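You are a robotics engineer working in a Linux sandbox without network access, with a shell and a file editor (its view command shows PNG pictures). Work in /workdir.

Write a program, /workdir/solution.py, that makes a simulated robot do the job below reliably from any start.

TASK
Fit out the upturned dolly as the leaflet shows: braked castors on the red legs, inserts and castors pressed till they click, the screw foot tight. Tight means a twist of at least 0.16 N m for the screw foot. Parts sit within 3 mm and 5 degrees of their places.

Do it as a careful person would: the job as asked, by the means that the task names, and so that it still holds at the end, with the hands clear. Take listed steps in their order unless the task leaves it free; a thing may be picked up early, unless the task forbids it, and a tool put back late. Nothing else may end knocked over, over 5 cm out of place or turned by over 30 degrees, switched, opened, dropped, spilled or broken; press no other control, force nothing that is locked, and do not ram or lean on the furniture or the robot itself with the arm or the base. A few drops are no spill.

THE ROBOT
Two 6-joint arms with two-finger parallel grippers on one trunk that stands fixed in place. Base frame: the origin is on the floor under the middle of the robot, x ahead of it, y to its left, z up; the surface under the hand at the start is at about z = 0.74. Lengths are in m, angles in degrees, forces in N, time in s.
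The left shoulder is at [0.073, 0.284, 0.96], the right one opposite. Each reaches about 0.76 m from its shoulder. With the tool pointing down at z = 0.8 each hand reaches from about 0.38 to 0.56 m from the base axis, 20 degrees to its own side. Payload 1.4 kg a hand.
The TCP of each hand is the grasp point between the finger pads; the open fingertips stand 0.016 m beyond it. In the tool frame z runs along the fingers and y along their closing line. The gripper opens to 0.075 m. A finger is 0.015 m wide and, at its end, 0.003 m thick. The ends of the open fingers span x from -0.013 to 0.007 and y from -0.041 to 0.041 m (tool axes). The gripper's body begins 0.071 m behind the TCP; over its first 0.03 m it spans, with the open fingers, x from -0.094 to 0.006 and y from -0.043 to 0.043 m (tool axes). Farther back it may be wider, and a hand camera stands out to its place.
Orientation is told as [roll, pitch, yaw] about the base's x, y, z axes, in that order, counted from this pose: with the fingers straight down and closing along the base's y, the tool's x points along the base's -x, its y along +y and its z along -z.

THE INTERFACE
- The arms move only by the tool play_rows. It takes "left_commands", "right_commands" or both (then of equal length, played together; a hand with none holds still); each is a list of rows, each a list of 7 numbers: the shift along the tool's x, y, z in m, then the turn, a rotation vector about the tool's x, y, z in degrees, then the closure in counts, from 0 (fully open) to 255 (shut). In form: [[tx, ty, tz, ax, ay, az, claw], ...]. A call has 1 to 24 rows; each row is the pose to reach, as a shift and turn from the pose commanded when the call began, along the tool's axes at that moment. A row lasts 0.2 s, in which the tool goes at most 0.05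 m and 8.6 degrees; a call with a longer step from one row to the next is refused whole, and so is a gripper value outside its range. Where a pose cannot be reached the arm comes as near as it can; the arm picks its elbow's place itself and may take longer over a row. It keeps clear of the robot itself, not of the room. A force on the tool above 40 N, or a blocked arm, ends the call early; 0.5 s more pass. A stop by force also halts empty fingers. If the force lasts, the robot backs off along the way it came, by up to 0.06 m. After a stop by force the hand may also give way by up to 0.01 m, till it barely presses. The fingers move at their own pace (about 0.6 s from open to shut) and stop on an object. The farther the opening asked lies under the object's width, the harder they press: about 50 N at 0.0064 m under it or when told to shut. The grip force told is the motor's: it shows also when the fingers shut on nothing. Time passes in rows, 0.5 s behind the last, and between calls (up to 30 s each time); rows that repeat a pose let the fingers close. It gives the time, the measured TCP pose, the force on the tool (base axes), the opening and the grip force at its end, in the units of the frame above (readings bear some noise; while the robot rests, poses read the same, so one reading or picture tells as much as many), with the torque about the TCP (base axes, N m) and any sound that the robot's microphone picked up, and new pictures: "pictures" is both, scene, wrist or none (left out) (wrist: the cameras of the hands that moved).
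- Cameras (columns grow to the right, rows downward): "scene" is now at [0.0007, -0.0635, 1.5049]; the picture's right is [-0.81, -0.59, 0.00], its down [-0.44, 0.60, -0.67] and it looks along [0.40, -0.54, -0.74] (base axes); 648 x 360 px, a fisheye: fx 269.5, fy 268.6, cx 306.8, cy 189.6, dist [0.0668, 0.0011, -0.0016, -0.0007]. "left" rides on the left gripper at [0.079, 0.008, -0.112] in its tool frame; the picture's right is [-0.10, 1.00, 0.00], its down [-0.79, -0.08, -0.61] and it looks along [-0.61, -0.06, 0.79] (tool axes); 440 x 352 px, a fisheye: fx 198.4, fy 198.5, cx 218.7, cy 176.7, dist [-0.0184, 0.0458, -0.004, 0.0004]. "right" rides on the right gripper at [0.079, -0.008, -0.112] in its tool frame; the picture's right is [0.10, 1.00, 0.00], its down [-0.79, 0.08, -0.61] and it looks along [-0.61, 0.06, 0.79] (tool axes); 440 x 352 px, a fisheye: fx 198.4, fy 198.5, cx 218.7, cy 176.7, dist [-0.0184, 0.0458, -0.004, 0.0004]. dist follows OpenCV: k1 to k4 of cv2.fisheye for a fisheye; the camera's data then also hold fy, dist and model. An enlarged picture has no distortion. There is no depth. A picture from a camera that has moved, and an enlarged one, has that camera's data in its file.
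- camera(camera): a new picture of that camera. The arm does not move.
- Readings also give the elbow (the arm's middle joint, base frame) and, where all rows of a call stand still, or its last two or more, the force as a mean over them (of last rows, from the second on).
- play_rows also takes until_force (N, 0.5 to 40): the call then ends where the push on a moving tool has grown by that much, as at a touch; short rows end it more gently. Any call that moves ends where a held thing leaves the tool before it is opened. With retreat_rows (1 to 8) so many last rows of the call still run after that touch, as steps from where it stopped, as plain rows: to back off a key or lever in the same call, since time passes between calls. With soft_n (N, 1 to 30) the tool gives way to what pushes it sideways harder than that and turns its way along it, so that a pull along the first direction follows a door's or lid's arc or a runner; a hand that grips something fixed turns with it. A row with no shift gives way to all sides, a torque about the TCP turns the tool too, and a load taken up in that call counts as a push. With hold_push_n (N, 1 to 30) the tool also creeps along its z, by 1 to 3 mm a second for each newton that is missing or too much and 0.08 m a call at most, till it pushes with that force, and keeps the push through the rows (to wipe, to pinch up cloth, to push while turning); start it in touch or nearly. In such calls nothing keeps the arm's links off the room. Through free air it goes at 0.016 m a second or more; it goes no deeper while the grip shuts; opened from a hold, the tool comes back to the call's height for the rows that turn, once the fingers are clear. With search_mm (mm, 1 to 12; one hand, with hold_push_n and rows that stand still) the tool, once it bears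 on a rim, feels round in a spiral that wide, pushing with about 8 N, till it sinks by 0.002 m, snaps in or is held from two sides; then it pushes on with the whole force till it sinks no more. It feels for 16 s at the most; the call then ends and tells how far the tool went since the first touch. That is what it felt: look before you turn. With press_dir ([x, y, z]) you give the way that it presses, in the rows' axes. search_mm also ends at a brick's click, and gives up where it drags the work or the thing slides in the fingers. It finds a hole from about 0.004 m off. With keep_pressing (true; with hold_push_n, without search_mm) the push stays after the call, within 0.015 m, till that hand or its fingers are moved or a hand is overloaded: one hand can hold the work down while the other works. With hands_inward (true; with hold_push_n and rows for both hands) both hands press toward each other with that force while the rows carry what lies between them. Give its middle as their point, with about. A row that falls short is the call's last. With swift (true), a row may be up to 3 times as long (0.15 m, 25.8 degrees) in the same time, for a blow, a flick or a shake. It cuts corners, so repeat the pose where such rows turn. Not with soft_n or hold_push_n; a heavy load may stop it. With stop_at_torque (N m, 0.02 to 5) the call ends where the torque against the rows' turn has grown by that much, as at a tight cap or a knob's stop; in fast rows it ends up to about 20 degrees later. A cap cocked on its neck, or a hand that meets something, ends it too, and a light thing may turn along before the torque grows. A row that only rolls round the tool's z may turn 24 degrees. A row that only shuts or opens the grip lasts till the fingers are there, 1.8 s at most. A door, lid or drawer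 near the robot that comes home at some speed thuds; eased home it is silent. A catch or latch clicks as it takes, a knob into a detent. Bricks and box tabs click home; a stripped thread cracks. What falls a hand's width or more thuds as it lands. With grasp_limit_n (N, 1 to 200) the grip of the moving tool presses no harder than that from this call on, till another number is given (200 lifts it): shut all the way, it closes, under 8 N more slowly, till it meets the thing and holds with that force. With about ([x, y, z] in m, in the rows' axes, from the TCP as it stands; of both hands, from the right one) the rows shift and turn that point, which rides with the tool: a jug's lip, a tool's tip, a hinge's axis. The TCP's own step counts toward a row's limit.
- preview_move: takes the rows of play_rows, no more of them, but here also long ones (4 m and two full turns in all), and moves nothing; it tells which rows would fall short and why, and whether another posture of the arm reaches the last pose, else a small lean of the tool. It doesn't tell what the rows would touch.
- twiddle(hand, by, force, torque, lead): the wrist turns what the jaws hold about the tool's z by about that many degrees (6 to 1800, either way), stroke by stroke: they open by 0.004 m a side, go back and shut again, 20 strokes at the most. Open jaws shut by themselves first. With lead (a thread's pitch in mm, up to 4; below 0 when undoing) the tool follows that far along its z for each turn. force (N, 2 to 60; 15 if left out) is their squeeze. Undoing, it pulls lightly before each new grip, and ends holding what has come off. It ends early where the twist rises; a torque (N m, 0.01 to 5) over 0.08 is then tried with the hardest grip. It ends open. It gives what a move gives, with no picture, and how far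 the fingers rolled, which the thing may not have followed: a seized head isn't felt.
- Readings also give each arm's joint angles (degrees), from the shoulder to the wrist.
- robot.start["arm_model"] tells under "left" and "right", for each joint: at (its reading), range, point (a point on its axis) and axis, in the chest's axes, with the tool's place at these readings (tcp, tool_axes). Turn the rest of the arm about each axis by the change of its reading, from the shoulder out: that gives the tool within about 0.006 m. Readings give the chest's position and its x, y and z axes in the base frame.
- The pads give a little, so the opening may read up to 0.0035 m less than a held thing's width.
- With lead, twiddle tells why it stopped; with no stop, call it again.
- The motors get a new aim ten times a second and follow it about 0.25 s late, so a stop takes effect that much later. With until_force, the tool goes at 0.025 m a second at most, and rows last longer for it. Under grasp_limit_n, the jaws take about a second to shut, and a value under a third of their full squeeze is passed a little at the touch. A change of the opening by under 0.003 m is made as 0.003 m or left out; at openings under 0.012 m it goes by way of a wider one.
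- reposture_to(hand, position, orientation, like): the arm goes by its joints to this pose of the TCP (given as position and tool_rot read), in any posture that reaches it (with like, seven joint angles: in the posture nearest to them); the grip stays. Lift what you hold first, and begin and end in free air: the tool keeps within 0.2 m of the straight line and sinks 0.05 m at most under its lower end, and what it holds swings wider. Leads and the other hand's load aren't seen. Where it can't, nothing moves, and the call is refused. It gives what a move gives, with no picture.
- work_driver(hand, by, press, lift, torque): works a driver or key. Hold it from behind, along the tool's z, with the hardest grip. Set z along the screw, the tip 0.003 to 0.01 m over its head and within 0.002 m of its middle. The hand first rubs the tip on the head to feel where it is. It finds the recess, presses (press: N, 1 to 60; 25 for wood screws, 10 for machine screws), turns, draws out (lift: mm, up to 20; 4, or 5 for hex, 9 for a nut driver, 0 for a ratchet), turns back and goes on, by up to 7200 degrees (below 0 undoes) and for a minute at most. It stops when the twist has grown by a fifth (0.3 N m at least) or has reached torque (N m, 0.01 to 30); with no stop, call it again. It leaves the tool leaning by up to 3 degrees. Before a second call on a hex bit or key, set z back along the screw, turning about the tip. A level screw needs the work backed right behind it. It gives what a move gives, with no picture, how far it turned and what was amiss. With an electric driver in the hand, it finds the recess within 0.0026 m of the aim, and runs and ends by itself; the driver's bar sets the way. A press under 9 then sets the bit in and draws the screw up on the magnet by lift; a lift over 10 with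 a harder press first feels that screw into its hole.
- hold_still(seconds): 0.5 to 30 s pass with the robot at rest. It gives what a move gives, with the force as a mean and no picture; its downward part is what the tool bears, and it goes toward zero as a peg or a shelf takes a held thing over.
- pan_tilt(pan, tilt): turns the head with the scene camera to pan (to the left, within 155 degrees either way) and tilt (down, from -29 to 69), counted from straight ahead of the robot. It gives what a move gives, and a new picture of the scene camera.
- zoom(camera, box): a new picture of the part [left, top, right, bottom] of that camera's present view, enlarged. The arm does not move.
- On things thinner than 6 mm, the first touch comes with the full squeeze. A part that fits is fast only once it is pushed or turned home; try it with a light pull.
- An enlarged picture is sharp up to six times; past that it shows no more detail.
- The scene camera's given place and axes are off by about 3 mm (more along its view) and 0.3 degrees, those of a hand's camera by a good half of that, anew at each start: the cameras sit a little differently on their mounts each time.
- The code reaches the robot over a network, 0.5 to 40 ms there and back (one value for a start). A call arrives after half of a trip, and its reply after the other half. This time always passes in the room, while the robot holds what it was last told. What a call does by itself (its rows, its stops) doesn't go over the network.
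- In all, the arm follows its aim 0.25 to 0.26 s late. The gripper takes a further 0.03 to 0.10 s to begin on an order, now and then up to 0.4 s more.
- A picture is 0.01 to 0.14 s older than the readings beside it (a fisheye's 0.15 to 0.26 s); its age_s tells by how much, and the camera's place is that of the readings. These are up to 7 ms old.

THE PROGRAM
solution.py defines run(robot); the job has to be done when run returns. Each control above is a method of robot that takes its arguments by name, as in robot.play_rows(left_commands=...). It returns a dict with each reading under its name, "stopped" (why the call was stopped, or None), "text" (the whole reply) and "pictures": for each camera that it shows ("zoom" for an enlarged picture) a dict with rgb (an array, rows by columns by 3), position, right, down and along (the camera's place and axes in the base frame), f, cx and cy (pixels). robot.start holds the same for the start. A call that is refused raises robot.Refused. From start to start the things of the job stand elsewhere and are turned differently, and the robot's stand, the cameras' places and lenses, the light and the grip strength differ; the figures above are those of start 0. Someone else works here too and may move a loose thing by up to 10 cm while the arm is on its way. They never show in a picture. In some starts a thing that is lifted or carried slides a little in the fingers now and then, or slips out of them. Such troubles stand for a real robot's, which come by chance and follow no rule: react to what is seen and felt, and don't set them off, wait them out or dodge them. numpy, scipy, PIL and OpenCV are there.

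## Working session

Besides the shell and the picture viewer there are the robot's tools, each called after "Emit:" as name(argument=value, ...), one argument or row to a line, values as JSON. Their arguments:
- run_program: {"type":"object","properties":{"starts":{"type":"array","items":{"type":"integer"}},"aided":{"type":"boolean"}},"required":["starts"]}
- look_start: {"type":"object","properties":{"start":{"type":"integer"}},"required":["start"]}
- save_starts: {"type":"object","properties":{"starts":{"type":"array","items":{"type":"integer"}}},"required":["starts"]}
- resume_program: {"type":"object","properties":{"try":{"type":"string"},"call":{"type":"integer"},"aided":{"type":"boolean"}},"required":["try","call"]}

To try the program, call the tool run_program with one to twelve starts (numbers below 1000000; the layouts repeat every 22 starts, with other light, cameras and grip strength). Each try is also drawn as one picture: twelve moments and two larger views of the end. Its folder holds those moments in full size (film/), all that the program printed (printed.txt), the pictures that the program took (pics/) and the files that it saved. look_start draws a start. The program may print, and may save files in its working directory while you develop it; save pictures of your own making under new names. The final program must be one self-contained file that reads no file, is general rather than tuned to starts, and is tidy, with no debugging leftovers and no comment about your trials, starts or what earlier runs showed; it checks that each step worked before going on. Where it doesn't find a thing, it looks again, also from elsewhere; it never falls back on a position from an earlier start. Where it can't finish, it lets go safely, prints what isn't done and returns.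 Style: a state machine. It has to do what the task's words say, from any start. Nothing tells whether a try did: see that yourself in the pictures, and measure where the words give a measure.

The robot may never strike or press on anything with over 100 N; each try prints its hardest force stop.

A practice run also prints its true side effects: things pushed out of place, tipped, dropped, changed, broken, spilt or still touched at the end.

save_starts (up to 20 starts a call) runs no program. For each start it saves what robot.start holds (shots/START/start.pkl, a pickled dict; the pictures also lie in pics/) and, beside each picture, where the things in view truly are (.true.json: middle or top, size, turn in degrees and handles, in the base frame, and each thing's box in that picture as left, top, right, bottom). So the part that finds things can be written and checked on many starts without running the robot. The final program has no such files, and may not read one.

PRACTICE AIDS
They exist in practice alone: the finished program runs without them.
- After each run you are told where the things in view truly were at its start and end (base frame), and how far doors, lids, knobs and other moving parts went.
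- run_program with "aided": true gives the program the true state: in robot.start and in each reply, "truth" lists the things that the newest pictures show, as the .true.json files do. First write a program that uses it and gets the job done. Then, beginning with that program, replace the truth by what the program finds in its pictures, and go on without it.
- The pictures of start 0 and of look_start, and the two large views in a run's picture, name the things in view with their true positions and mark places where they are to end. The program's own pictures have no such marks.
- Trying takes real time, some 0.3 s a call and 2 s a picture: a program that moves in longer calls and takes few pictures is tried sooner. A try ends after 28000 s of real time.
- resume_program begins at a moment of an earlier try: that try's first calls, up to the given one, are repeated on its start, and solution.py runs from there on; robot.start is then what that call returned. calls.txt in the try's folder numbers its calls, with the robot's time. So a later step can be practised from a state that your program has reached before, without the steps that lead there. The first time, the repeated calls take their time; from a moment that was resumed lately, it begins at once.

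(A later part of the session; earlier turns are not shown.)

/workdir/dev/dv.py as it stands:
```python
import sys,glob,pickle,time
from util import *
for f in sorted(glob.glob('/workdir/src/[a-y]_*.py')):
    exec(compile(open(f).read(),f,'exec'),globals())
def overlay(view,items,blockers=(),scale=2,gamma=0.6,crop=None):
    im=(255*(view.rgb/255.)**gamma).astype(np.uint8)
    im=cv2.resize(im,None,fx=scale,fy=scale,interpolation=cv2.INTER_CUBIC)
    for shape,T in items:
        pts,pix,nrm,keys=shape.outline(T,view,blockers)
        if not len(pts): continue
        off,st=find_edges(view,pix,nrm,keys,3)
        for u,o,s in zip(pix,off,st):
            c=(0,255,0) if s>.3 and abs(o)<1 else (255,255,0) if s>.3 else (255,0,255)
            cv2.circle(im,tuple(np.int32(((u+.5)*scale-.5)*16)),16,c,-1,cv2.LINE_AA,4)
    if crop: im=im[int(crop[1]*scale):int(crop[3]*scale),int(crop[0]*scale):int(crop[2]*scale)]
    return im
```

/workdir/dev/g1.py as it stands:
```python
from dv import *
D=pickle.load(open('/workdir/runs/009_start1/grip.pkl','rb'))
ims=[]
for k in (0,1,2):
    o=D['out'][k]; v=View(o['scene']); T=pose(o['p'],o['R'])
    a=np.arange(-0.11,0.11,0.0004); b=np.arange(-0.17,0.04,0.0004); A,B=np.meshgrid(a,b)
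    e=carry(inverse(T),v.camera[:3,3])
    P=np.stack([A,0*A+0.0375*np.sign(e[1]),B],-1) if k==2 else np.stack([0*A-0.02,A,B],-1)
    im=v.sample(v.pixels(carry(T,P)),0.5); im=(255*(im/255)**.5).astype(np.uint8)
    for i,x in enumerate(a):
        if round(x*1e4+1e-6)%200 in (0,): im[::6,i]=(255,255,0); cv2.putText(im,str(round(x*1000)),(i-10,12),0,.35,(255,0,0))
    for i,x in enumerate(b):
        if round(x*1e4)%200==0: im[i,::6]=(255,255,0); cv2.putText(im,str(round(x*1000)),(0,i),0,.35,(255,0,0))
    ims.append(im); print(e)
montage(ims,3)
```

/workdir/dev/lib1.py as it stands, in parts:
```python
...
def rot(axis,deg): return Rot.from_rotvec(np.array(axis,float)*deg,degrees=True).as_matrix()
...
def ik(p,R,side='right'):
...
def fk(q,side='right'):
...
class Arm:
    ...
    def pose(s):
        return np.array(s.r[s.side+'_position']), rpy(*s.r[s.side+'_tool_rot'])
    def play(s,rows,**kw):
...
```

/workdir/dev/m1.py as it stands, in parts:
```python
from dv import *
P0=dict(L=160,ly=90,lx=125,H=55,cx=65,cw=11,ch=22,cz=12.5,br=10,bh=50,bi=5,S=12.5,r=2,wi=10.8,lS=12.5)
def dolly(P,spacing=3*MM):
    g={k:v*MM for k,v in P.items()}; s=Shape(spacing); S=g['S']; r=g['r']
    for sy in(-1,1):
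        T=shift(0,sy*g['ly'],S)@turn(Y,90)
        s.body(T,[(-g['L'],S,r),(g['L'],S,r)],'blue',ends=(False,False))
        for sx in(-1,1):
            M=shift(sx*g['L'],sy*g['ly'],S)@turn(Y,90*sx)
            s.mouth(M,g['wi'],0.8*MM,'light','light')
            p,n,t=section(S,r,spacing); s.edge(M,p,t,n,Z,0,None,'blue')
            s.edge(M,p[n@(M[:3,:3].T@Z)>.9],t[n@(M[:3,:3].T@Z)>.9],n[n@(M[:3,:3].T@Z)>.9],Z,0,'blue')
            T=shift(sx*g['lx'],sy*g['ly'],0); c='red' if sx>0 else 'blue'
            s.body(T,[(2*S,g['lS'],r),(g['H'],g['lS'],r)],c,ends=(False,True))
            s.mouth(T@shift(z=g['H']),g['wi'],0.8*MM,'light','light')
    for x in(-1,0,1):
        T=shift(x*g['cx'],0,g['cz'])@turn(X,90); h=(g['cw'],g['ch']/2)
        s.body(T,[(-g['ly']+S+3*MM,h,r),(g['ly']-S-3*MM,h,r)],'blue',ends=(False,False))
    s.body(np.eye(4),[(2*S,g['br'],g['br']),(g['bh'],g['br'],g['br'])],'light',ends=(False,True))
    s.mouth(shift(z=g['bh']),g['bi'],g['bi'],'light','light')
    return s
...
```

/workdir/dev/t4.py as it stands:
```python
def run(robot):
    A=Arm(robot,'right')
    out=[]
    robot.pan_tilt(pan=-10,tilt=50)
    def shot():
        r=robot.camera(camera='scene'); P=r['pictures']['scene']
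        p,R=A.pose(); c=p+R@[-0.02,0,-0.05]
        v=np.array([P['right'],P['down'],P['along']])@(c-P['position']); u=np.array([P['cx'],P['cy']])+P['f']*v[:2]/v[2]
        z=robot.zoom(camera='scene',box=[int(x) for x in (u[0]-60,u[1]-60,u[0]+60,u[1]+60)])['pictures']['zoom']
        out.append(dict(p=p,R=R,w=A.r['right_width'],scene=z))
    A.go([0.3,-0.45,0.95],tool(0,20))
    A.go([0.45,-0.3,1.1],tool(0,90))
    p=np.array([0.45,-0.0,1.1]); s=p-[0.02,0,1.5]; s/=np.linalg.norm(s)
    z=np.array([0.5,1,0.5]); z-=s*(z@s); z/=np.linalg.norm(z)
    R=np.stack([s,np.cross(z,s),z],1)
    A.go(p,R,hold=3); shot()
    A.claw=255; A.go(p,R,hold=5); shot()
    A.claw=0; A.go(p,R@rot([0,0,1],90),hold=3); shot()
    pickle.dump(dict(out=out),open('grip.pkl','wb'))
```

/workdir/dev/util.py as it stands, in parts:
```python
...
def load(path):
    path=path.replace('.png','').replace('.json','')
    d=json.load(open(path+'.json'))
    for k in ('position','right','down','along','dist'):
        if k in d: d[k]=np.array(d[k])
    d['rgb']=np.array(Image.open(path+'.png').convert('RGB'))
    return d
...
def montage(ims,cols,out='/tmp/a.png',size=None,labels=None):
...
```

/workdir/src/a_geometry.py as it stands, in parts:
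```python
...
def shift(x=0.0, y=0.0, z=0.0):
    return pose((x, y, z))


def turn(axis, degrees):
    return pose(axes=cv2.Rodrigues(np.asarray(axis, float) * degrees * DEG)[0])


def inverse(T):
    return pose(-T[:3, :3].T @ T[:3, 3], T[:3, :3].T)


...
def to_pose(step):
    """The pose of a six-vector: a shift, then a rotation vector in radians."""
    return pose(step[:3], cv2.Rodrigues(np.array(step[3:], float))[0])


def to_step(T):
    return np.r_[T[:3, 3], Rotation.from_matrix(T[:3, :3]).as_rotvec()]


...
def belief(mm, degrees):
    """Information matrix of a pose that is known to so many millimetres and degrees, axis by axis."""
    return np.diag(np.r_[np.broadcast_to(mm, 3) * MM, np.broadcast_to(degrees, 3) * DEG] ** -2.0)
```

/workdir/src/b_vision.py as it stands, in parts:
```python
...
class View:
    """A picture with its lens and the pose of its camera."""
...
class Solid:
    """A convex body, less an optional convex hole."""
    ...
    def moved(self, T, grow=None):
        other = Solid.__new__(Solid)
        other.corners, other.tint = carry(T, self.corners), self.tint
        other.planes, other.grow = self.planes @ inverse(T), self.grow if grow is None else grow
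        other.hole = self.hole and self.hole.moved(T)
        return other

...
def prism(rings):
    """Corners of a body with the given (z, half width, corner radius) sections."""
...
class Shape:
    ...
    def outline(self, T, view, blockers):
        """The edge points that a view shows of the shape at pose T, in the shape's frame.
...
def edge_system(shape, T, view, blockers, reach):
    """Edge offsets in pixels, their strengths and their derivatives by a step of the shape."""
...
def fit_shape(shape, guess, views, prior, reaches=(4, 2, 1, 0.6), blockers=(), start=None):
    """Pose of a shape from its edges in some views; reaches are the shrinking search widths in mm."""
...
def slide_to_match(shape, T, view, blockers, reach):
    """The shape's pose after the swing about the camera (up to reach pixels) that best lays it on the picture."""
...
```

View /tmp/a.png

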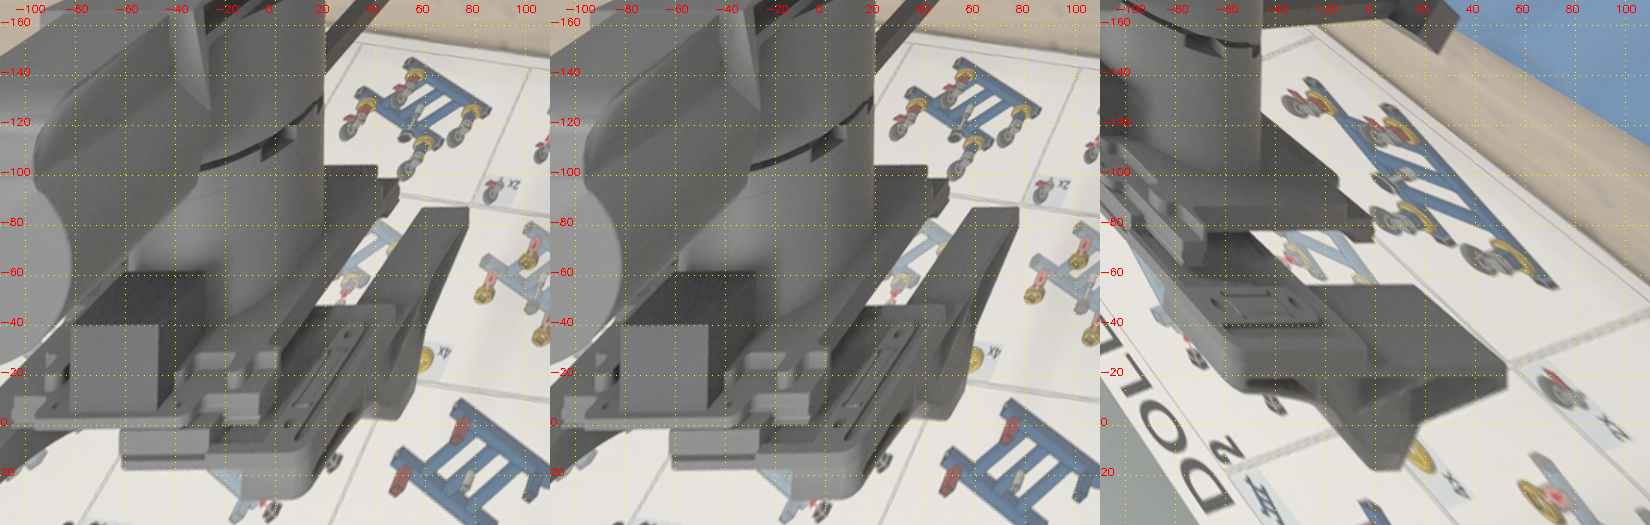

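```bash
cd /workdir/dev; python3 - <<'EOF'
from lib1 import *
for p in ([0.42,0.05,1.15],[0.4,0.1,1.2],[0.45,0.1,1.2],[0.4,0.05,1.25]):
  for z0 in ([0.3,1,0.3],[0,1,0],[0.5,1,0.5]):
    p=np.array(p); s=p-[0.02,0,1.5]; s/=np.linalg.norm(s)
    z=np.array(z0,float); z-=s*(z@s); z/=np.linalg.norm(z)
    R=np.stack([s,np.cross(z,s),z],1)
    print(p,z0,ik(p,R),ik(p,R@rot([0,0,1],90)))
EOF
```

```text
[0.42 0.05 1.15] [0.3, 1, 0.3] [ 33.2839  11.5751 123.991  -73.4763 131.2597 -26.2852] [ 26.907   21.1815 111.8513 -73.9761 136.8172  68.0719]
[0.42 0.05 1.15] [0, 1, 0] [ 28.0252  10.0806 108.0168 -36.744  155.7803 -41.0436] [ 24.7155  22.2326  91.6384 -33.8022 159.0468  50.3472]
[0.42 0.05 1.15] [0.5, 1, 0.5] [ 37.6913  14.5208 127.9754 -85.3828 116.3259 -25.3679] [ 29.7853  22.4105 118.5406 -86.363  122.8735  69.7339]
[0.4 0.1 1.2] [0.3, 1, 0.3] [ 39.881   14.0305 113.3591 -70.5942 128.6218 -25.6044] [ 33.635   23.5127 100.5683 -70.4057 133.7564  69.1272]
[0.4 0.1 1.2] [0, 1, 0] [ 34.4603  13.6216  97.3659 -37.4842 153.8066 -37.4087] [ 31.064   26.3906  78.8645 -34.0008 157.0442  55.0633]
[0.4 0.1 1.2] [0.5, 1, 0.5] [ 44.2111  16.548  117.102  -81.6566 113.6952 -25.2771] [ 36.6423  24.1333 107.5231 -82.0657 119.5646  70.0732]
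[0.45 0.1  1.2 ] [0.3, 1, 0.3] [ 35.3889  22.8234 102.3339 -70.7168 133.2969 -25.5419] [ 30.111   32.9006  86.298  -67.9953 137.5049  69.0001]
[0.45 0.1  1.2 ] [0, 1, 0] [ 31.0012  22.4181  85.3261 -33.7285 157.0901 -40.7956] [ 28.2331  36.9856  61.2073 -26.2241 159.7375  51.4051]
[0.45 0.1  1.2 ] [0.5, 1, 0.5] [ 39.1042  25.0537 106.3504 -81.9005 118.9018 -24.4781] [ 32.5945  33.1424  93.9165 -80.2006 123.7568  70.6024]
[0.4  0.05 1.25] [0.3, 1, 0.3] [ 34.3812   2.4847 113.0393 -56.869  133.0503 -31.2188] [ 27.8296  12.5813 100.4239 -58.0422 138.5376  63.924 ]
[0.4  0.05 1.25] [0, 1, 0] [ 29.4467   4.8406  92.0329 -15.223  155.571  -49.2059] [ 25.9595  18.2099  73.286  -11.1498 159.0156  42.2074]
[0.4  0.05 1.25] [0.5, 1, 0.5] [ 38.6371   4.2556 118.609  -70.2236 118.8168 -29.6282] [ 30.5453  12.3976 108.8705 -71.8072 125.1164  66.3655]
```

```bash
cd /workdir/dev; sed -i 's/\[0.45,-0.0,1.1\]/[0.42,0.05,1.15]/; s/\[0.5,1,0.5\]/[0.3,1,0.3]/; s/pan=-10,tilt=50/pan=0,tilt=42/' t4.py; cat lib1.py t4.py > ../solution.py; sed -i 's/009_start1/010_start1/' g1.py
```

```text
(no output)
```

Emit:
run_program(
  starts=[1],
)

```text
start 1: the program ran to its end; ended at 15 s after 12 calls; force stops 0; side effects: none; picture: runs/010_start1/film.png
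truly, at the start (base frame, m): end buffer middle [0.246, -0.753, 0.752], turned -110.0 degrees; bumper ring middle [0.236, -0.017, 0.748], turned -85.0 degrees; end buffer middle [0.301, -0.751, 0.752], turned 83.0 degrees; bumper ring middle [0.317, 0.023, 0.748], turned -83.0 degrees; end buffer middle [0.469, -0.767, 0.752], turned -92.0 degrees; bumper ring middle [0.424, 0.024, 0.748], turned -108.0 degrees; end buffer middle [0.475, -0.719, 0.752], turned 83.0 degrees; bumper ring middle [0.538, -0.011, 0.748], turned -83.0 degrees; leg insert middle [0.216, -0.692, 0.756], turned -112.0 degrees; plain castor middle [0.296, -0.13, 0.792], turned -87.0 degrees; leg insert middle [0.294, -0.626, 0.756], turned -125.0 degrees; plain castor middle [0.482, -0.122, 0.792], turned -87.0 degrees; leg insert middle [0.477, -0.652, 0.756], turned -99.0 degrees; braked castor middle [0.359, -0.131, 0.792], turned -87.0 degrees; leg insert middle [0.378, -0.71, 0.756], turned -59.0 degrees; braked castor middle [0.544, -0.122, 0.792], turned -87.0 degrees
truly, at the end (base frame, m): end buffer middle [0.246, -0.753, 0.752], turned -110.0 degrees; bumper ring middle [0.236, -0.017, 0.748], turned -85.0 degrees; end buffer middle [0.301, -0.751, 0.752], turned 83.0 degrees; bumper ring middle [0.317, 0.023, 0.748], turned -83.0 degrees; bumper ring middle [0.424, 0.024, 0.748], turned -108.0 degrees; end buffer middle [0.475, -0.719, 0.752], turned 83.0 degrees; bumper ring middle [0.538, -0.011, 0.748], turned -83.0 degrees; leg insert middle [0.216, -0.692, 0.756], turned -112.0 degrees; plain castor middle [0.296, -0.13, 0.792], turned -87.0 degrees; plain castor middle [0.482, -0.122, 0.792], turned -87.0 degrees; leg insert middle [0.477, -0.652, 0.756], turned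 -99.0 degrees; braked castor middle [0.359, -0.131, 0.792], turned -87.0 degrees; braked castor middle [0.544, -0.122, 0.792], turned -87.0 degrees; screw foot middle [0.42, -0.114, 0.795], turned -177.0 degrees; castor block middle [0.42, -0.114, 0.755], turned -87.0 degrees
```

```bash
cd /workdir/dev; rm -f /tmp/a.png; python3 g1.py
```

```text
[-0.5293 -0.0183  0.0116]
[-0.5291 -0.0197  0.0135]
[-0.0194  0.5287  0.0064]
```

View /tmp/a.png

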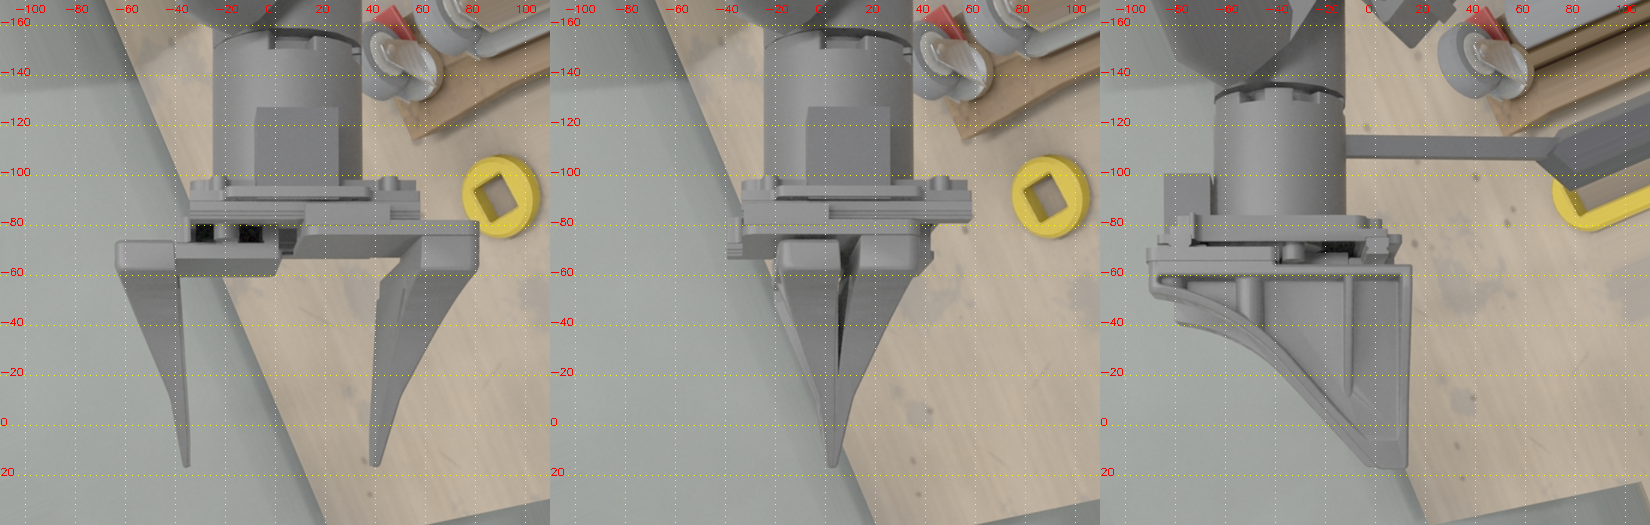

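```bash
cd /workdir/dev; cat >> dv.py <<'EOF'
from scipy.spatial import cKDTree
def fit_dims(build,P,free,obs,reaches=(3,2,1.5,1,.7,.7),verbose=True,sig=5):
    """obs: list of dict(views,T,prior,blockers). Joint fit of dims and poses"""
    P=dict(P)
    for reach in reaches:
        s=build(P); alt=[build({**P,k:P[k]+0.05}) for k in free]
        H=np.eye(len(free))/sig**2; g=np.zeros(len(free)); n=0; ne=0
        for o in obs:
            f=fit_shape(s,o.get('T0',o['T']),o['views'],o['prior'],(reach,),o['blockers'],start=o['T']); o['T']=f.T; o['fit']=f
            Js=[];rs=[];ws=[]
            for v in o['views']:
                pts,pix,nrm,keys=s.outline(f.T,v,o['blockers'])
                if len(pts)<5: continue
                off,st,sl,sc=edge_system(s,f.T,v,o['blockers'],reach)
                cols=[]
                for a in alt:
                    p2,x2,n2,k2=a.outline(f.T,v,o['blockers'])
                    d,i=cKDTree(np.c_[p2,n2*.002]).query(np.c_[pts,nrm*.002])
                    c=dot(x2[i]-pix,nrm)/0.05; c[np.abs(c)>3*sc]=0; cols.append(c)
                noise=np.hypot(.3,.12*sc); width=np.maximum(.4*reach*sc,2*noise)
                Js.append(np.c_[sl,np.array(cols).T]); rs.append(off); ws.append(st/(1+(off/width)**2)**2/(8*noise**2))
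            if not Js: continue
            J=np.vstack(Js); r=np.concatenate(rs); w=np.concatenate(ws)
            A=J.T@(J*w[:,None]); b=J.T@(w*r); A[:6,:6]+=o['prior']; b[:6]+=o['prior']@to_step(inverse(f.T)@o.get('T0',f.T))
            K=np.linalg.solve(A[:6,:6],A[:6,6:]); H+=A[6:,6:]-A[6:,:6]@K; g+=b[6:]-K.T@b[:6]; n+=f.found; ne+=f.found/max(f.share,1e-6)
        d=np.linalg.solve(H,g)
        for k,x in zip(free,d): P[k]+=x
        if verbose: print(reach,'share %.2f'%(n/max(ne,1)),' '.join('%s=%.2f'%(k,P[k]) for k in free))
    print('sd',' '.join('%s=%.2f'%(k,x) for k,x in zip(free,np.sqrt(np.diag(np.linalg.inv(H))))))
    return P
def gripper0(T,w,grow=2*MM):
    out=[]
    for s in(-1,1):
        lv=[(16,-8,3),(-12,-34,8),(-60,-94,29),(-74,-94,29)]
        for a,b in ((0,2),(1,4)):
            out.append(Solid([(x*MM,s*(w/2+y*MM),z*MM) for z,x0,t in lv[a:b] for x in(x0,7.5) for y in(0,t)],grow=grow).moved(T))
    out.append(Solid(np.array(list(itertools.product((-94,7),(-48,48),(-98,-60))))*MM,grow=grow).moved(T))
    out.append(Solid(prism([(-.22,.031,.031),(-.09,.031,.031)])+(-.044,0,0),grow=grow).moved(T))
    return out
def readT(r,side='right'):
    return pose(r[side+'_position'],Rotation.from_euler('xyz',r[side+'_tool_rot'],degrees=True).as_matrix()@np.diag([-1.,1,-1]))
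EOF
cat > m2.py <<'EOF'
from m1 import *
P=dict(P0,H=65,cx=80,bh=55)
obs=[];sobs=[]
for st in (1,3,8):
    D=pickle.load(open(f'/workdir/runs/006_start{st}/cal.pkl','rb'))
    s=dolly(P,4*MM)
    v=View(D['scene'][0][1]); best=None
    for yaw in (-100,-95,-90,-85,-80):
        T=shift(.37,-.39,.74)@turn(Z,yaw); T=slide_to_match(s,T,v,(),70)
        f=fit_shape(s,T,[v],belief([20,20,20],[.5,.5,10]),(8,5,3,2,1,1))
        if best is None or f.found>best.found: best=f
    Td=best.T; print(st,to_step(Td),best.share)
    for sc in D['scene']: sobs.append(dict(views=[View(sc[1])],T=Td,prior=belief(20,3),blockers=()))
    for d in D['data']:
        vs=[View(p) for p in d['pics']]; bl=gripper0(readT(d['r']),d['r']['right_width'])
        T=slide_to_match(s,Td,vs[0],bl,26)
        f=fit_shape(s,T,vs[:1],belief(20,6),(10,6,4,2),bl)
        f=fit_shape(s,f.T,vs,belief(20,6),(2,1),bl)
        d['T']=f.T
        obs.append(dict(views=vs,T=f.T,prior=belief(20,6),blockers=bl,st=st,d=d,Td=Td)); print('%.2f'%f.share,end=' ')
    print()
free=['L','ly','lx','H','cx','cw','ch','cz','br','bh','bi','r','wi','lS','S']; free.remove('L')
use=[dict(o,views=o['views'][1:]) for o in obs[::3]]+sobs
P=fit_dims(lambda p:dolly(p,4*MM),P,free,use,reaches=(4,3,2,1,.7))
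pickle.dump((P,[(o['st'],o['T']) for o in obs]),open('/tmp/m2.pkl','wb'))
s=dolly(P); montage([overlay(o['views'][0],[(s,o['T'])],o['blockers'],scale=1.7) for o in (use[1],use[13])],2)
EOF
rm -f /tmp/a.png; time python3 m2.py
```

```text
1 [ 0.3754 -0.3925  0.7328  0.0159 -0.0019 -1.5643] 0.5926892950391645
0.58 0.58 0.51 0.57 0.54 0.56 0.57 0.58 0.52 0.54 0.60 0.52 0.58 0.59 0.53 0.53 0.54 0.62 0.61 0.63 0.56 0.55 0.56 0.48 0.47 0.52 0.45 0.53 0.49 0.55 0.52 0.50 0.54 0.57 0.49 0.52 
3 [ 0.3723 -0.3889  0.7363  0.0168 -0.0007 -1.5704] 0.5853976531942634
0.61 0.60 0.51 0.57 0.53 0.58 0.62 0.60 0.52 0.52 0.61 0.55 0.55 0.55 0.57 0.55 0.54 0.68 0.60 0.62 0.61 0.56 0.58 0.59 0.50 0.54 0.45 0.54 0.50 0.55 0.52 0.53 0.56 0.58 0.50 0.53 
8 [ 0.3743 -0.3905  0.7331  0.0142 -0.0013 -1.5623] 0.5528031290743155
0.64 0.62 0.54 0.59 0.54 0.55 0.60 0.61 0.52 0.51 0.60 0.52 0.55 0.53 0.55 0.56 0.55 0.67 0.62 0.63 0.62 0.57 0.57 0.57 0.49 0.52 0.46 0.53 0.53 0.55 0.53 0.55 0.56 0.55 0.50 0.54 
4 share 0.53 ly=89.92 lx=123.51 H=64.16 cx=78.33 cw=11.28 ch=20.26 cz=11.81 br=9.93 bh=54.81 bi=4.72 r=1.36 wi=10.57 lS=12.14 S=12.02
3 share 0.61 ly=89.87 lx=122.88 H=63.96 cx=77.50 cw=11.34 ch=20.46 cz=11.88 br=9.96 bh=54.98 bi=4.65 r=1.38 wi=10.50 lS=12.11 S=11.96
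2 share 0.63 ly=89.84 lx=122.53 H=64.04 cx=77.02 cw=11.41 ch=20.53 cz=12.18 br=9.99 bh=55.11 bi=4.67 r=1.54 wi=10.48 lS=12.17 S=11.99
1 share 0.65 ly=89.82 lx=122.32 H=64.24 cx=76.73 cw=11.49 ch=20.46 cz=12.67 br=10.04 bh=55.23 bi=4.72 r=1.90 wi=10.47 lS=12.30 S=12.07
0.7 share 0.66 ly=89.80 lx=122.21 H=64.42 cx=76.54 cw=11.62 ch=20.24 cz=13.03 br=10.10 bh=55.28 bi=4.78 r=2.18 wi=10.47 lS=12.40 S=12.13
sd ly=0.03 lx=0.04 H=0.09 cx=0.04 cw=0.04 ch=0.34 cz=0.13 br=0.06 bh=0.19 bi=0.12 r=0.11 wi=0.02 lS=0.03 S=0.03
real	0m25.287s
user	0m32.319s
sys	0m1.414s
```

View /tmp/a.png

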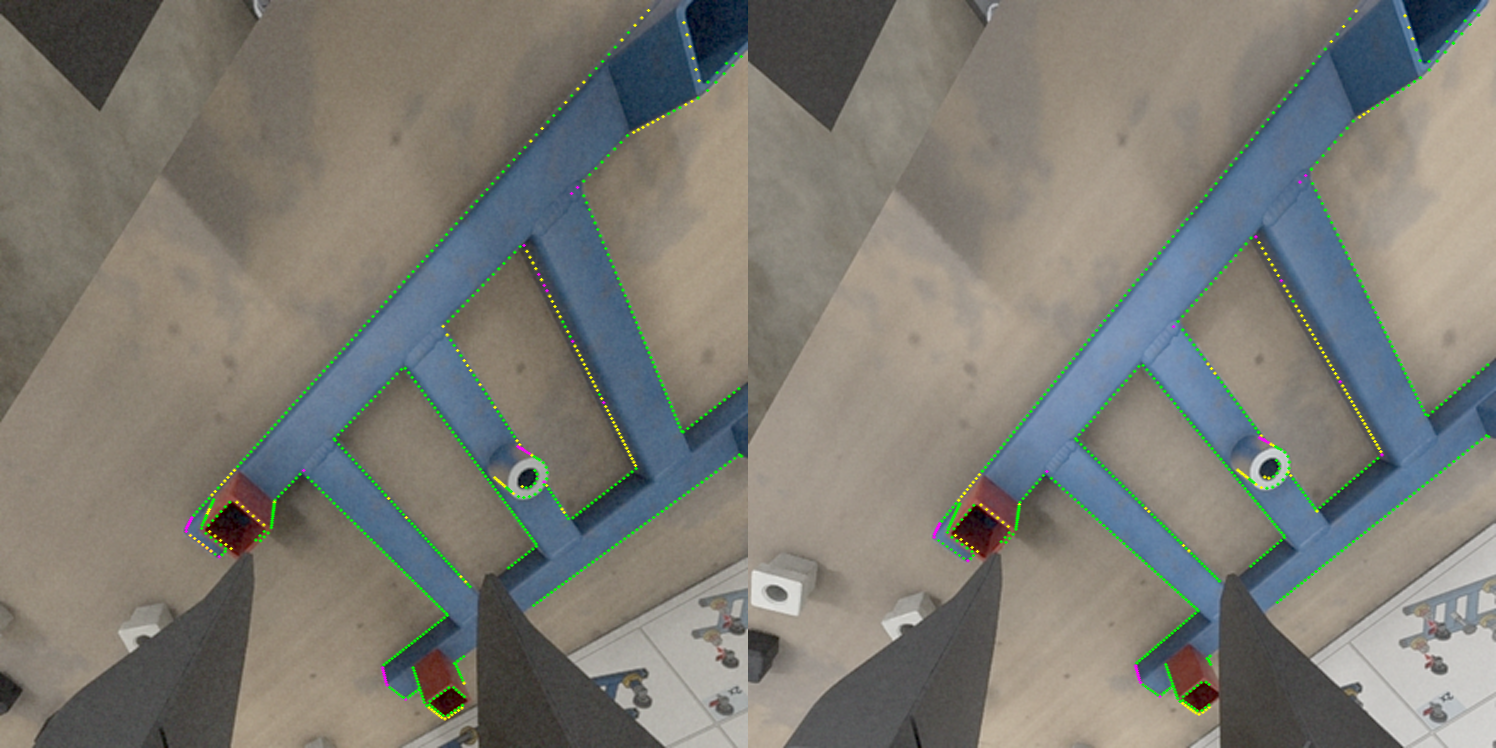

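```bash
cd /workdir/dev; sed -i 's/^P=dict(P0.*/P=dict(P0,H=65,cx=75,lx=120,bh=55,cw=12,ch=22,cz=13,bi=4.8,wi=10.8)/; s/free.remove(.L.)/free.remove("ly")/; s/reaches=(4,3,2,1,.7)/reaches=(2,2,1.5,1,1,1,.7,.7)/' m2.py; rm -f /tmp/a.png; time python3 m2.py
```

```text
1 [ 0.3733 -0.3928  0.7375 -0.0024 -0.0075 -1.5701] 0.556420233463035
0.67 0.68 0.69 0.68 0.69 0.64 0.59 0.62 0.70 0.76 0.65 0.71 0.58 0.60 0.65 0.79 0.72 0.58 0.53 0.54 0.61 0.63 0.58 0.70 0.62 0.64 0.64 0.70 0.69 0.65 0.67 0.68 0.71 0.71 0.62 0.70 
3 [ 0.3711 -0.3906  0.739  -0.008  -0.0161 -1.5815] 0.5578406169665809
0.69 0.70 0.69 0.72 0.67 0.62 0.60 0.62 0.70 0.75 0.68 0.71 0.61 0.59 0.68 0.76 0.69 0.59 0.55 0.57 0.61 0.65 0.61 0.74 0.66 0.67 0.62 0.70 0.67 0.62 0.71 0.72 0.70 0.73 0.63 0.69 
8 [ 0.3721 -0.3914  0.737  -0.0081 -0.0088 -1.5736] 0.4987146529562982
0.70 0.69 0.71 0.70 0.65 0.65 0.61 0.60 0.70 0.77 0.68 0.70 0.61 0.60 0.64 0.77 0.68 0.62 0.58 0.58 0.63 0.61 0.60 0.74 0.68 0.60 0.62 0.70 0.67 0.63 0.70 0.72 0.72 0.67 0.64 0.72 
2 share 0.62 L=160.11 lx=120.92 H=64.35 cx=75.02 cw=11.89 ch=24.04 cz=12.56 br=10.22 bh=54.58 bi=4.86 r=2.08 wi=10.59 lS=12.34 S=12.24
2 share 0.74 L=160.06 lx=121.55 H=64.11 cx=75.01 cw=11.89 ch=24.94 cz=12.50 br=10.36 bh=54.41 bi=4.93 r=2.21 wi=10.50 lS=12.34 S=12.19
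1.5 share 0.78 L=160.03 lx=121.87 H=64.24 cx=74.98 cw=11.96 ch=25.27 cz=12.66 br=10.43 bh=54.49 bi=4.97 r=2.45 wi=10.48 lS=12.45 S=12.23
1 share 0.78 L=160.02 lx=122.01 H=64.46 cx=74.97 cw=12.09 ch=25.10 cz=12.74 br=10.48 bh=54.65 bi=4.99 r=2.64 wi=10.49 lS=12.54 S=12.27
1 share 0.78 L=160.01 lx=122.06 H=64.57 cx=74.97 cw=12.22 ch=24.79 cz=12.74 br=10.51 bh=54.71 bi=5.01 r=2.74 wi=10.49 lS=12.58 S=12.30
1 share 0.78 L=160.00 lx=122.07 H=64.61 cx=74.97 cw=12.30 ch=24.58 cz=12.72 br=10.52 bh=54.74 bi=5.02 r=2.79 wi=10.50 lS=12.60 S=12.31
0.7 share 0.77 L=160.00 lx=122.07 H=64.63 cx=74.97 cw=12.33 ch=24.48 cz=12.69 br=10.53 bh=54.75 bi=5.03 r=2.80 wi=10.50 lS=12.60 S=12.31
0.7 share 0.77 L=160.00 lx=122.07 H=64.63 cx=74.98 cw=12.35 ch=24.45 cz=12.68 br=10.54 bh=54.74 bi=5.03 r=2.81 wi=10.50 lS=12.61 S=12.31
sd L=0.05 lx=0.04 H=0.08 cx=0.03 cw=0.03 ch=0.19 cz=0.09 br=0.04 bh=0.15 bi=0.09 r=0.10 wi=0.02 lS=0.03 S=0.03
real	0m34.963s
user	0m42.438s
sys	0m1.071s
```

```bash
cd /workdir/dev; python3 - <<'EOF'
s=open('m1.py').read()
s=s.replace("[(2*S,g['lS'],r),(g['H'],g['lS'],r)]","[(2*S,g['lS'],g['lr']),(g['H'],g['lS'],g['lr'])]").replace("P0=dict(L=160,ly=90,lx=125,H=55,cx=65,cw=11,ch=22,cz=12.5,br=10,bh=50,bi=5,S=12.5,r=2,wi=10.8,lS=12.5)","P0=dict(L=160,ly=90,lx=122,H=65,cx=75,cw=12.5,ch=25,cz=12.5,br=10.5,bh=55,bi=5,S=12.5,r=3,wi=10.5,lS=12.5,lr=2.3)")
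open('m1.py','w').write(s)
s=open('m2.py').read()
import re
s=re.sub(r"P=dict\(P0.*","P=dict(P0)",s)
s=re.sub(r"free=\[.*","free=['r','lr','wi','br','bi','bh']",s)
s=s.replace("reaches=(2,2,1.5,1,1,1,.7,.7)","reaches=(1,1,.7)")
s=s[:s.index("pickle.dump")]+'''
s=dolly(P); out=[]
for o in obs:
    a=fit_shape(s,o['T'],o['views'][:1],o['prior'],(1.5,1),o['blockers']); b=fit_shape(s,o['T'],o['views'][1:],o['prior'],(1.5,1),o['blockers'])
    f=fit_shape(s,o['T'],o['views'],o['prior'],(1,.7),o['blockers'])
    C=o['views'][0].camera
    out.append(dict(st=o['st'],q=o['d']['q'],r=o['d']['r'],C=C,T=f.T,info=f.information,dif=to_step(inverse(C)@a.T@inverse(b.T)@C),share=f.share,err=f.error))
d=np.array([o['dif'] for o in out])*np.r_[[1e3]*3,[1/DEG]*3]; print('raw vs zoom, in camera frame: mean',d.mean(0),'sd',d.std(0))
print('share',np.mean([o['share'] for o in out]),np.min([o['share'] for o in out]),'err',np.mean([o['err'] for o in out]))
for o in sobs: print(to_step(fit_shape(s,o['T'],o['views'],o['prior'],(2,1,1)).T))
pickle.dump(out,open('/tmp/m2.pkl','wb'))
'''
open('m2.py','w').write(s)
EOF
python3 m2.py | tail -13
```

```text
0.76 0.76 0.68 0.76 0.78 0.78 0.70 0.69 0.72 0.79 0.74 0.80 0.73 0.73 0.76 0.83 0.76 0.74 0.71 0.73 0.73 0.75 0.73 0.81 0.76 0.75 0.70 0.79 0.80 0.69 0.70 0.70 0.71 0.80 0.77 0.81 
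1 share 0.76 r=3.42 lr=2.30 wi=10.50 br=10.53 bi=5.02 bh=54.94
1 share 0.77 r=3.50 lr=2.29 wi=10.50 br=10.54 bi=5.05 bh=54.90
0.7 share 0.77 r=3.52 lr=2.29 wi=10.50 br=10.55 bi=5.05 bh=54.88
sd r=0.03 lr=0.07 wi=0.02 br=0.04 bi=0.09 bh=0.14
raw vs zoom, in camera frame: mean [-0.1671 -0.0155  0.3115  0.0979 -0.0467 -0.0181] sd [0.418  0.6701 0.5375 0.1305 0.1051 0.0534]
share 0.7548048738268297 0.6637931034482759 err 0.4447309495873699
[ 0.3728 -0.392   0.7381  0.0004 -0.0042 -1.569 ]
[ 0.3735 -0.391   0.7384  0.0007 -0.0037 -1.5688]
[ 0.3695 -0.3883  0.7421  0.0008 -0.0002 -1.575 ]
[ 0.3696 -0.3874  0.7419  0.001  -0.001  -1.5733]
[ 0.3716 -0.39    0.7387 -0.0014 -0.0027 -1.5674]
[ 0.3724 -0.3907  0.7392 -0.0008 -0.0045 -1.5678]
```

```bash
cd /workdir/dev; cat > e1.py <<'EOF'
from dv import *
import lib1
from scipy.optimize import least_squares
O=pickle.load(open('/tmp/m2.pkl','rb'))
TD=shift(.37,-.39,.74)@turn(Z,-90)
def FK(q): p,R=lib1.fk(q); return pose(p,R)
def IK(T): return lib1.ik(T[:3,3],T[:3,:3])
U=np.r_[[1e3]*3,[1/DEG]*3]
for st in (1,3,8):
    o=[x for x in O if x['st']==st]
    M=to_pose(np.mean([to_step(inverse(readT(x['r']))@x['C']) for x in o],0))
    print(st,'mount',to_step(M)*U, 'sd',np.std([to_step(inverse(M)@inverse(readT(x['r']))@x['C']) for x in o],0)*U)
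    for x in o:
        x['read']=x['C']@inverse(M); x['true']=TD@inverse(x['T'])@x['read']; x['qr']=IK(x['read']); x['qt']=IK(x['true'])
        e=x['true']@inverse(x['read'])
        if st==1: print(np.round(x['qr']),np.round(x['qt']-x['qr'],2),np.round((x['true']-x['read'])[:3,3]*1e3,1),np.round(to_step(inverse(x['read'])@x['true'])[3:]/DEG,2))
    d=np.array([x['qt']-x['qr'] for x in o]); print('mean',d.mean(0),'sd',d.std(0))
    d=np.array([to_step(inverse(x['read'])@x['true'])*U for x in o]); print('tool mean',d.mean(0),'sd',d.std(0))
EOF
python3 e1.py
```

```text
1 mount [  78.8391   -8.026  -112.4441  -30.5638  -27.7915   81.1271] sd [0.2876 0.2712 0.2751 0.0511 0.0533 0.0442]
[-47.  10. 108.  51.  91.  40.] [-0.51 -0.43  0.53 -0.75  0.13 -1.33] [-2.2 -2.4 -0. ] [-0.43 -0.49 -0.84]
[-46.  10. 108.  51.  91.  40.] [-0.34 -0.48  0.6  -0.76  0.17 -1.34] [-1.7 -1.5 -0. ] [-0.49 -0.43 -1.01]
[-35.  12. 108.  60.  89.  65.] [-0.63 -0.52  0.68 -0.98  0.18 -1.59] [-1.8 -2.7 -0.4] [-0.79 -0.18 -0.94]
[-39.  18. 101.  63.  98.  10.] [-0.01 -0.47  0.63 -1.14 -0.07 -1.19] [ 0.5 -1.9 -1.1] [-0.08 -0.96 -1.31]
[-42.  17. 102.  53.  91.  -4.] [ 0.03 -0.5   0.61 -0.81  0.12 -1.07] [ 0.3 -0.7  0.1] [-0.06 -0.7  -1.11]
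[-31.  12. 115.  52.  87. -16.] [-0.04 -0.68  0.79 -1.07  0.11 -0.88] [ 0.5 -0.9 -0.4] [ 0.16 -0.94 -0.78]
[-14.   8. 116.  54.  84. -17.] [ 0.18 -0.76  0.68 -0.88 -0.05 -0.75] [ 0.9 -0.1  0.3] [ 0.33 -0.91 -0.83]
[-14.   7. 116.  54.  84. -17.] [ 0.45 -0.78  0.76 -0.98 -0.   -0.71] [1.4 1.2 0. ] [ 0.3  -0.99 -1.06]
[-12.   7. 114.  53.  91.  -1.] [-0.   -0.73  0.63 -0.82 -0.07 -0.93] [ 0.5 -1.   0.5] [ 0.09 -0.92 -0.95]
[-16.   4. 114.  57.  93.  41.] [-0.08 -0.79  0.68 -0.82 -0.04 -1.32] [-0.6 -1.2  0.4] [-0.56 -0.75 -1.29]
[-24.   5. 117.  55.  95. -26.] [ 0.53 -0.92  0.74 -0.86 -0.33 -0.55] [1.  0.7 0.7] [ 0.71 -0.75 -1.15]
[-26.  13. 111.  61.  97. -68.] [ 0.43 -0.9   0.77 -0.9  -0.13 -0.82] [1.7 0.8 0.8] [ 0.96 -0.19 -1.38]
[  4.  13. 110.  55.  96. -98.] [ 0.56 -0.96  1.14 -0.89 -0.48 -0.46] [-1.1  1.8  0.6] [ 0.59  0.54 -1.08]
[  4.  12. 110.  56.  96. -97.] [ 0.74 -1.2   1.28 -1.08 -0.19 -0.5 ] [-0.9  3.7  1.2] [ 0.89  0.27 -1.33]
[ 12.  -3. 123.  60.  87. -85.] [ 0.62 -1.19  0.85 -0.69 -0.07 -0.4 ] [-0.4  2.4  1.1] [ 1.06 -0.03 -0.96]
[-18.  -0. 123.  49.  90. -72.] [ 0.68 -1.01  0.71 -0.5  -0.19 -0.52] [0.8 2.5 1.7] [ 0.79 -0.16 -1.19]
[-26.  -3. 127.  48.  93. -71.] [ 0.57 -1.17  0.73 -0.41 -0.23 -0.58] [0.4 1.8 2. ] [ 0.82 -0.13 -1.2 ]
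[-29.  -1. 127.  42.  86.  -8.] [ 0.2  -0.89  0.76 -0.87  0.17 -0.92] [0.8 0.3 0.6] [-0.06 -1.04 -1.05]
[-15.  -2. 126.  46.  86. -20.] [ 0.22 -0.85  0.6  -0.65 -0.08 -0.67] [0.6 0.1 1.1] [ 0.36 -0.85 -0.82]
[-14.  -2. 126.  46.  86. -19.] [ 0.51 -0.88  0.71 -0.76 -0.08 -0.64] [0.9 1.4 0.7] [ 0.31 -0.92 -1.06]
[ -9.   1. 126.  49.  86. -37.] [ 0.49 -0.88  0.62 -0.65 -0.17 -0.43] [0.9 1.2 1. ] [ 0.66 -0.68 -0.85]
[-12.   2. 128.  27.  85.   3.] [ 0.22 -0.88  0.69 -0.73  0.03 -0.84] [0.2 0.6 1.8] [-0.17 -0.93 -0.96]
[  0. -13. 135.  48.  99. -45.] [ 0.47 -1.25  0.62 -0.47 -0.3  -0.5 ] [0.2 0.6 1.6] [ 0.87 -0.57 -1.12]
[-14.  -8. 126.  58. 111. -92.] [ 0.57 -1.23  0.76 -0.54 -0.24 -0.59] [-0.1  1.9  1.6] [ 0.74  0.22 -1.48]
[ -5.  31.  89.  60. 109. -68.] [ 0.33 -0.78  1.06 -1.13 -0.36 -0.62] [0.6 0.9 0.3] [ 0.78  0.08 -1.21]
[ -5.  30.  89.  60. 109. -68.] [ 0.63 -0.81  1.03 -1.09 -0.35 -0.59] [0.7 2.9 0.6] [ 0.7   0.09 -1.47]
[ 3. 31. 89. 69. 87. 22.] [ 0.2  -0.9   1.21 -1.79 -0.2  -0.8 ] [ 1.8  0.  -1.2] [-0.34 -1.46 -0.91]
[ 15.  22. 100.  62.  89.   9.] [ 0.37 -0.67  0.87 -1.28 -0.49 -0.49] [ 1.2  0.5 -0.8] [ 0.34 -1.15 -0.83]
[ 12.  17. 109.  50.  89.  10.] [ 0.62 -0.69  0.73 -1.02 -0.41 -0.66] [0.6 1.7 0.3] [ 0.18 -1.04 -1.26]
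[-9. 45. 66. 71. 84.  5.] [ 0.3  -0.54  0.97 -1.29  0.   -0.9 ] [ 1.8  1.2 -0.8] [-0.06 -0.88 -1.11]
[-32.  44.  59.  75.  88.  55.] [-0.16 -1.48  2.51 -2.07 -0.1  -1.22] [-2.1 -1.  -0.2] [-0.78 -0.68 -1.04]
[-32.  43.  59.  75.  88.  55.] [ 0.04 -1.47  2.38 -1.97 -0.05 -1.22] [-1.2  0.4  0.2] [-0.83 -0.66 -1.23]
[-28.  24.  87.  72.  76.  70.] [-0.43 -0.76  1.11 -1.33  0.23 -1.42] [-1.3 -1.9 -0.4] [-0.89 -0.08 -0.77]
[-54.  25.  90.  69.  96. -16.] [-0.17 -0.6   0.87 -1.29  0.08 -1.25] [-0.3 -2.4 -1.1] [ 0.21 -1.01 -1.2 ]
[-30.  40.  67.  74. 103. -94.] [ 0.04 -1.14  1.95 -1.54  0.05 -0.91] [-0.1  0.7 -0.2] [ 0.7   0.   -1.12]
[-41.  50.  47.  82. 104. -59.] [ 0.15 -1.15  2.29 -1.78  0.14 -0.98] [ 1.1  0.7 -1.2] [ 0.43 -0.42 -1.28]
mean [ 0.2163 -0.8703  0.9602 -1.0156 -0.0902 -0.8497] sd [0.3498 0.27   0.5061 0.4031 0.1913 0.3214]
tool mean [-1.4381 -0.1009 -0.2264  0.2062 -0.5473 -1.0884] sd [0.8328 1.0268 0.8156 0.5584 0.4708 0.1906]
3 mount [  79.0807   -7.5239 -112.5274  -30.5712  -27.7703   81.1094] sd [0.2731 0.2383 0.2391 0.0442 0.0518 0.0418]
mean [-0.1832 -0.681   0.0019  0.1993  0.1099  1.4241] sd [0.2133 0.3454 0.2892 0.2721 0.2098 0.2077]
tool mean [ 0.2236  1.6496 -3.369   0.0101 -0.2458  1.5961] sd [1.3218 0.8079 0.673  0.407  0.3134 0.1384]
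8 mount [  78.6329   -7.8403 -112.4715  -30.5514  -27.7184   81.1075] sd [0.4175 0.1987 0.2296 0.0321 0.0321 0.0244]
mean [-0.2055 -0.9629  1.3743 -1.4902 -0.3677  1.9799] sd [0.2131 0.3394 0.5142 0.41   0.209  0.1744]
tool mean [ 0.2463  0.7168  0.8333  0.4209 -0.5571  2.1617] sd [2.0939 1.2955 0.9815 0.6729 0.6531 0.1992]
```

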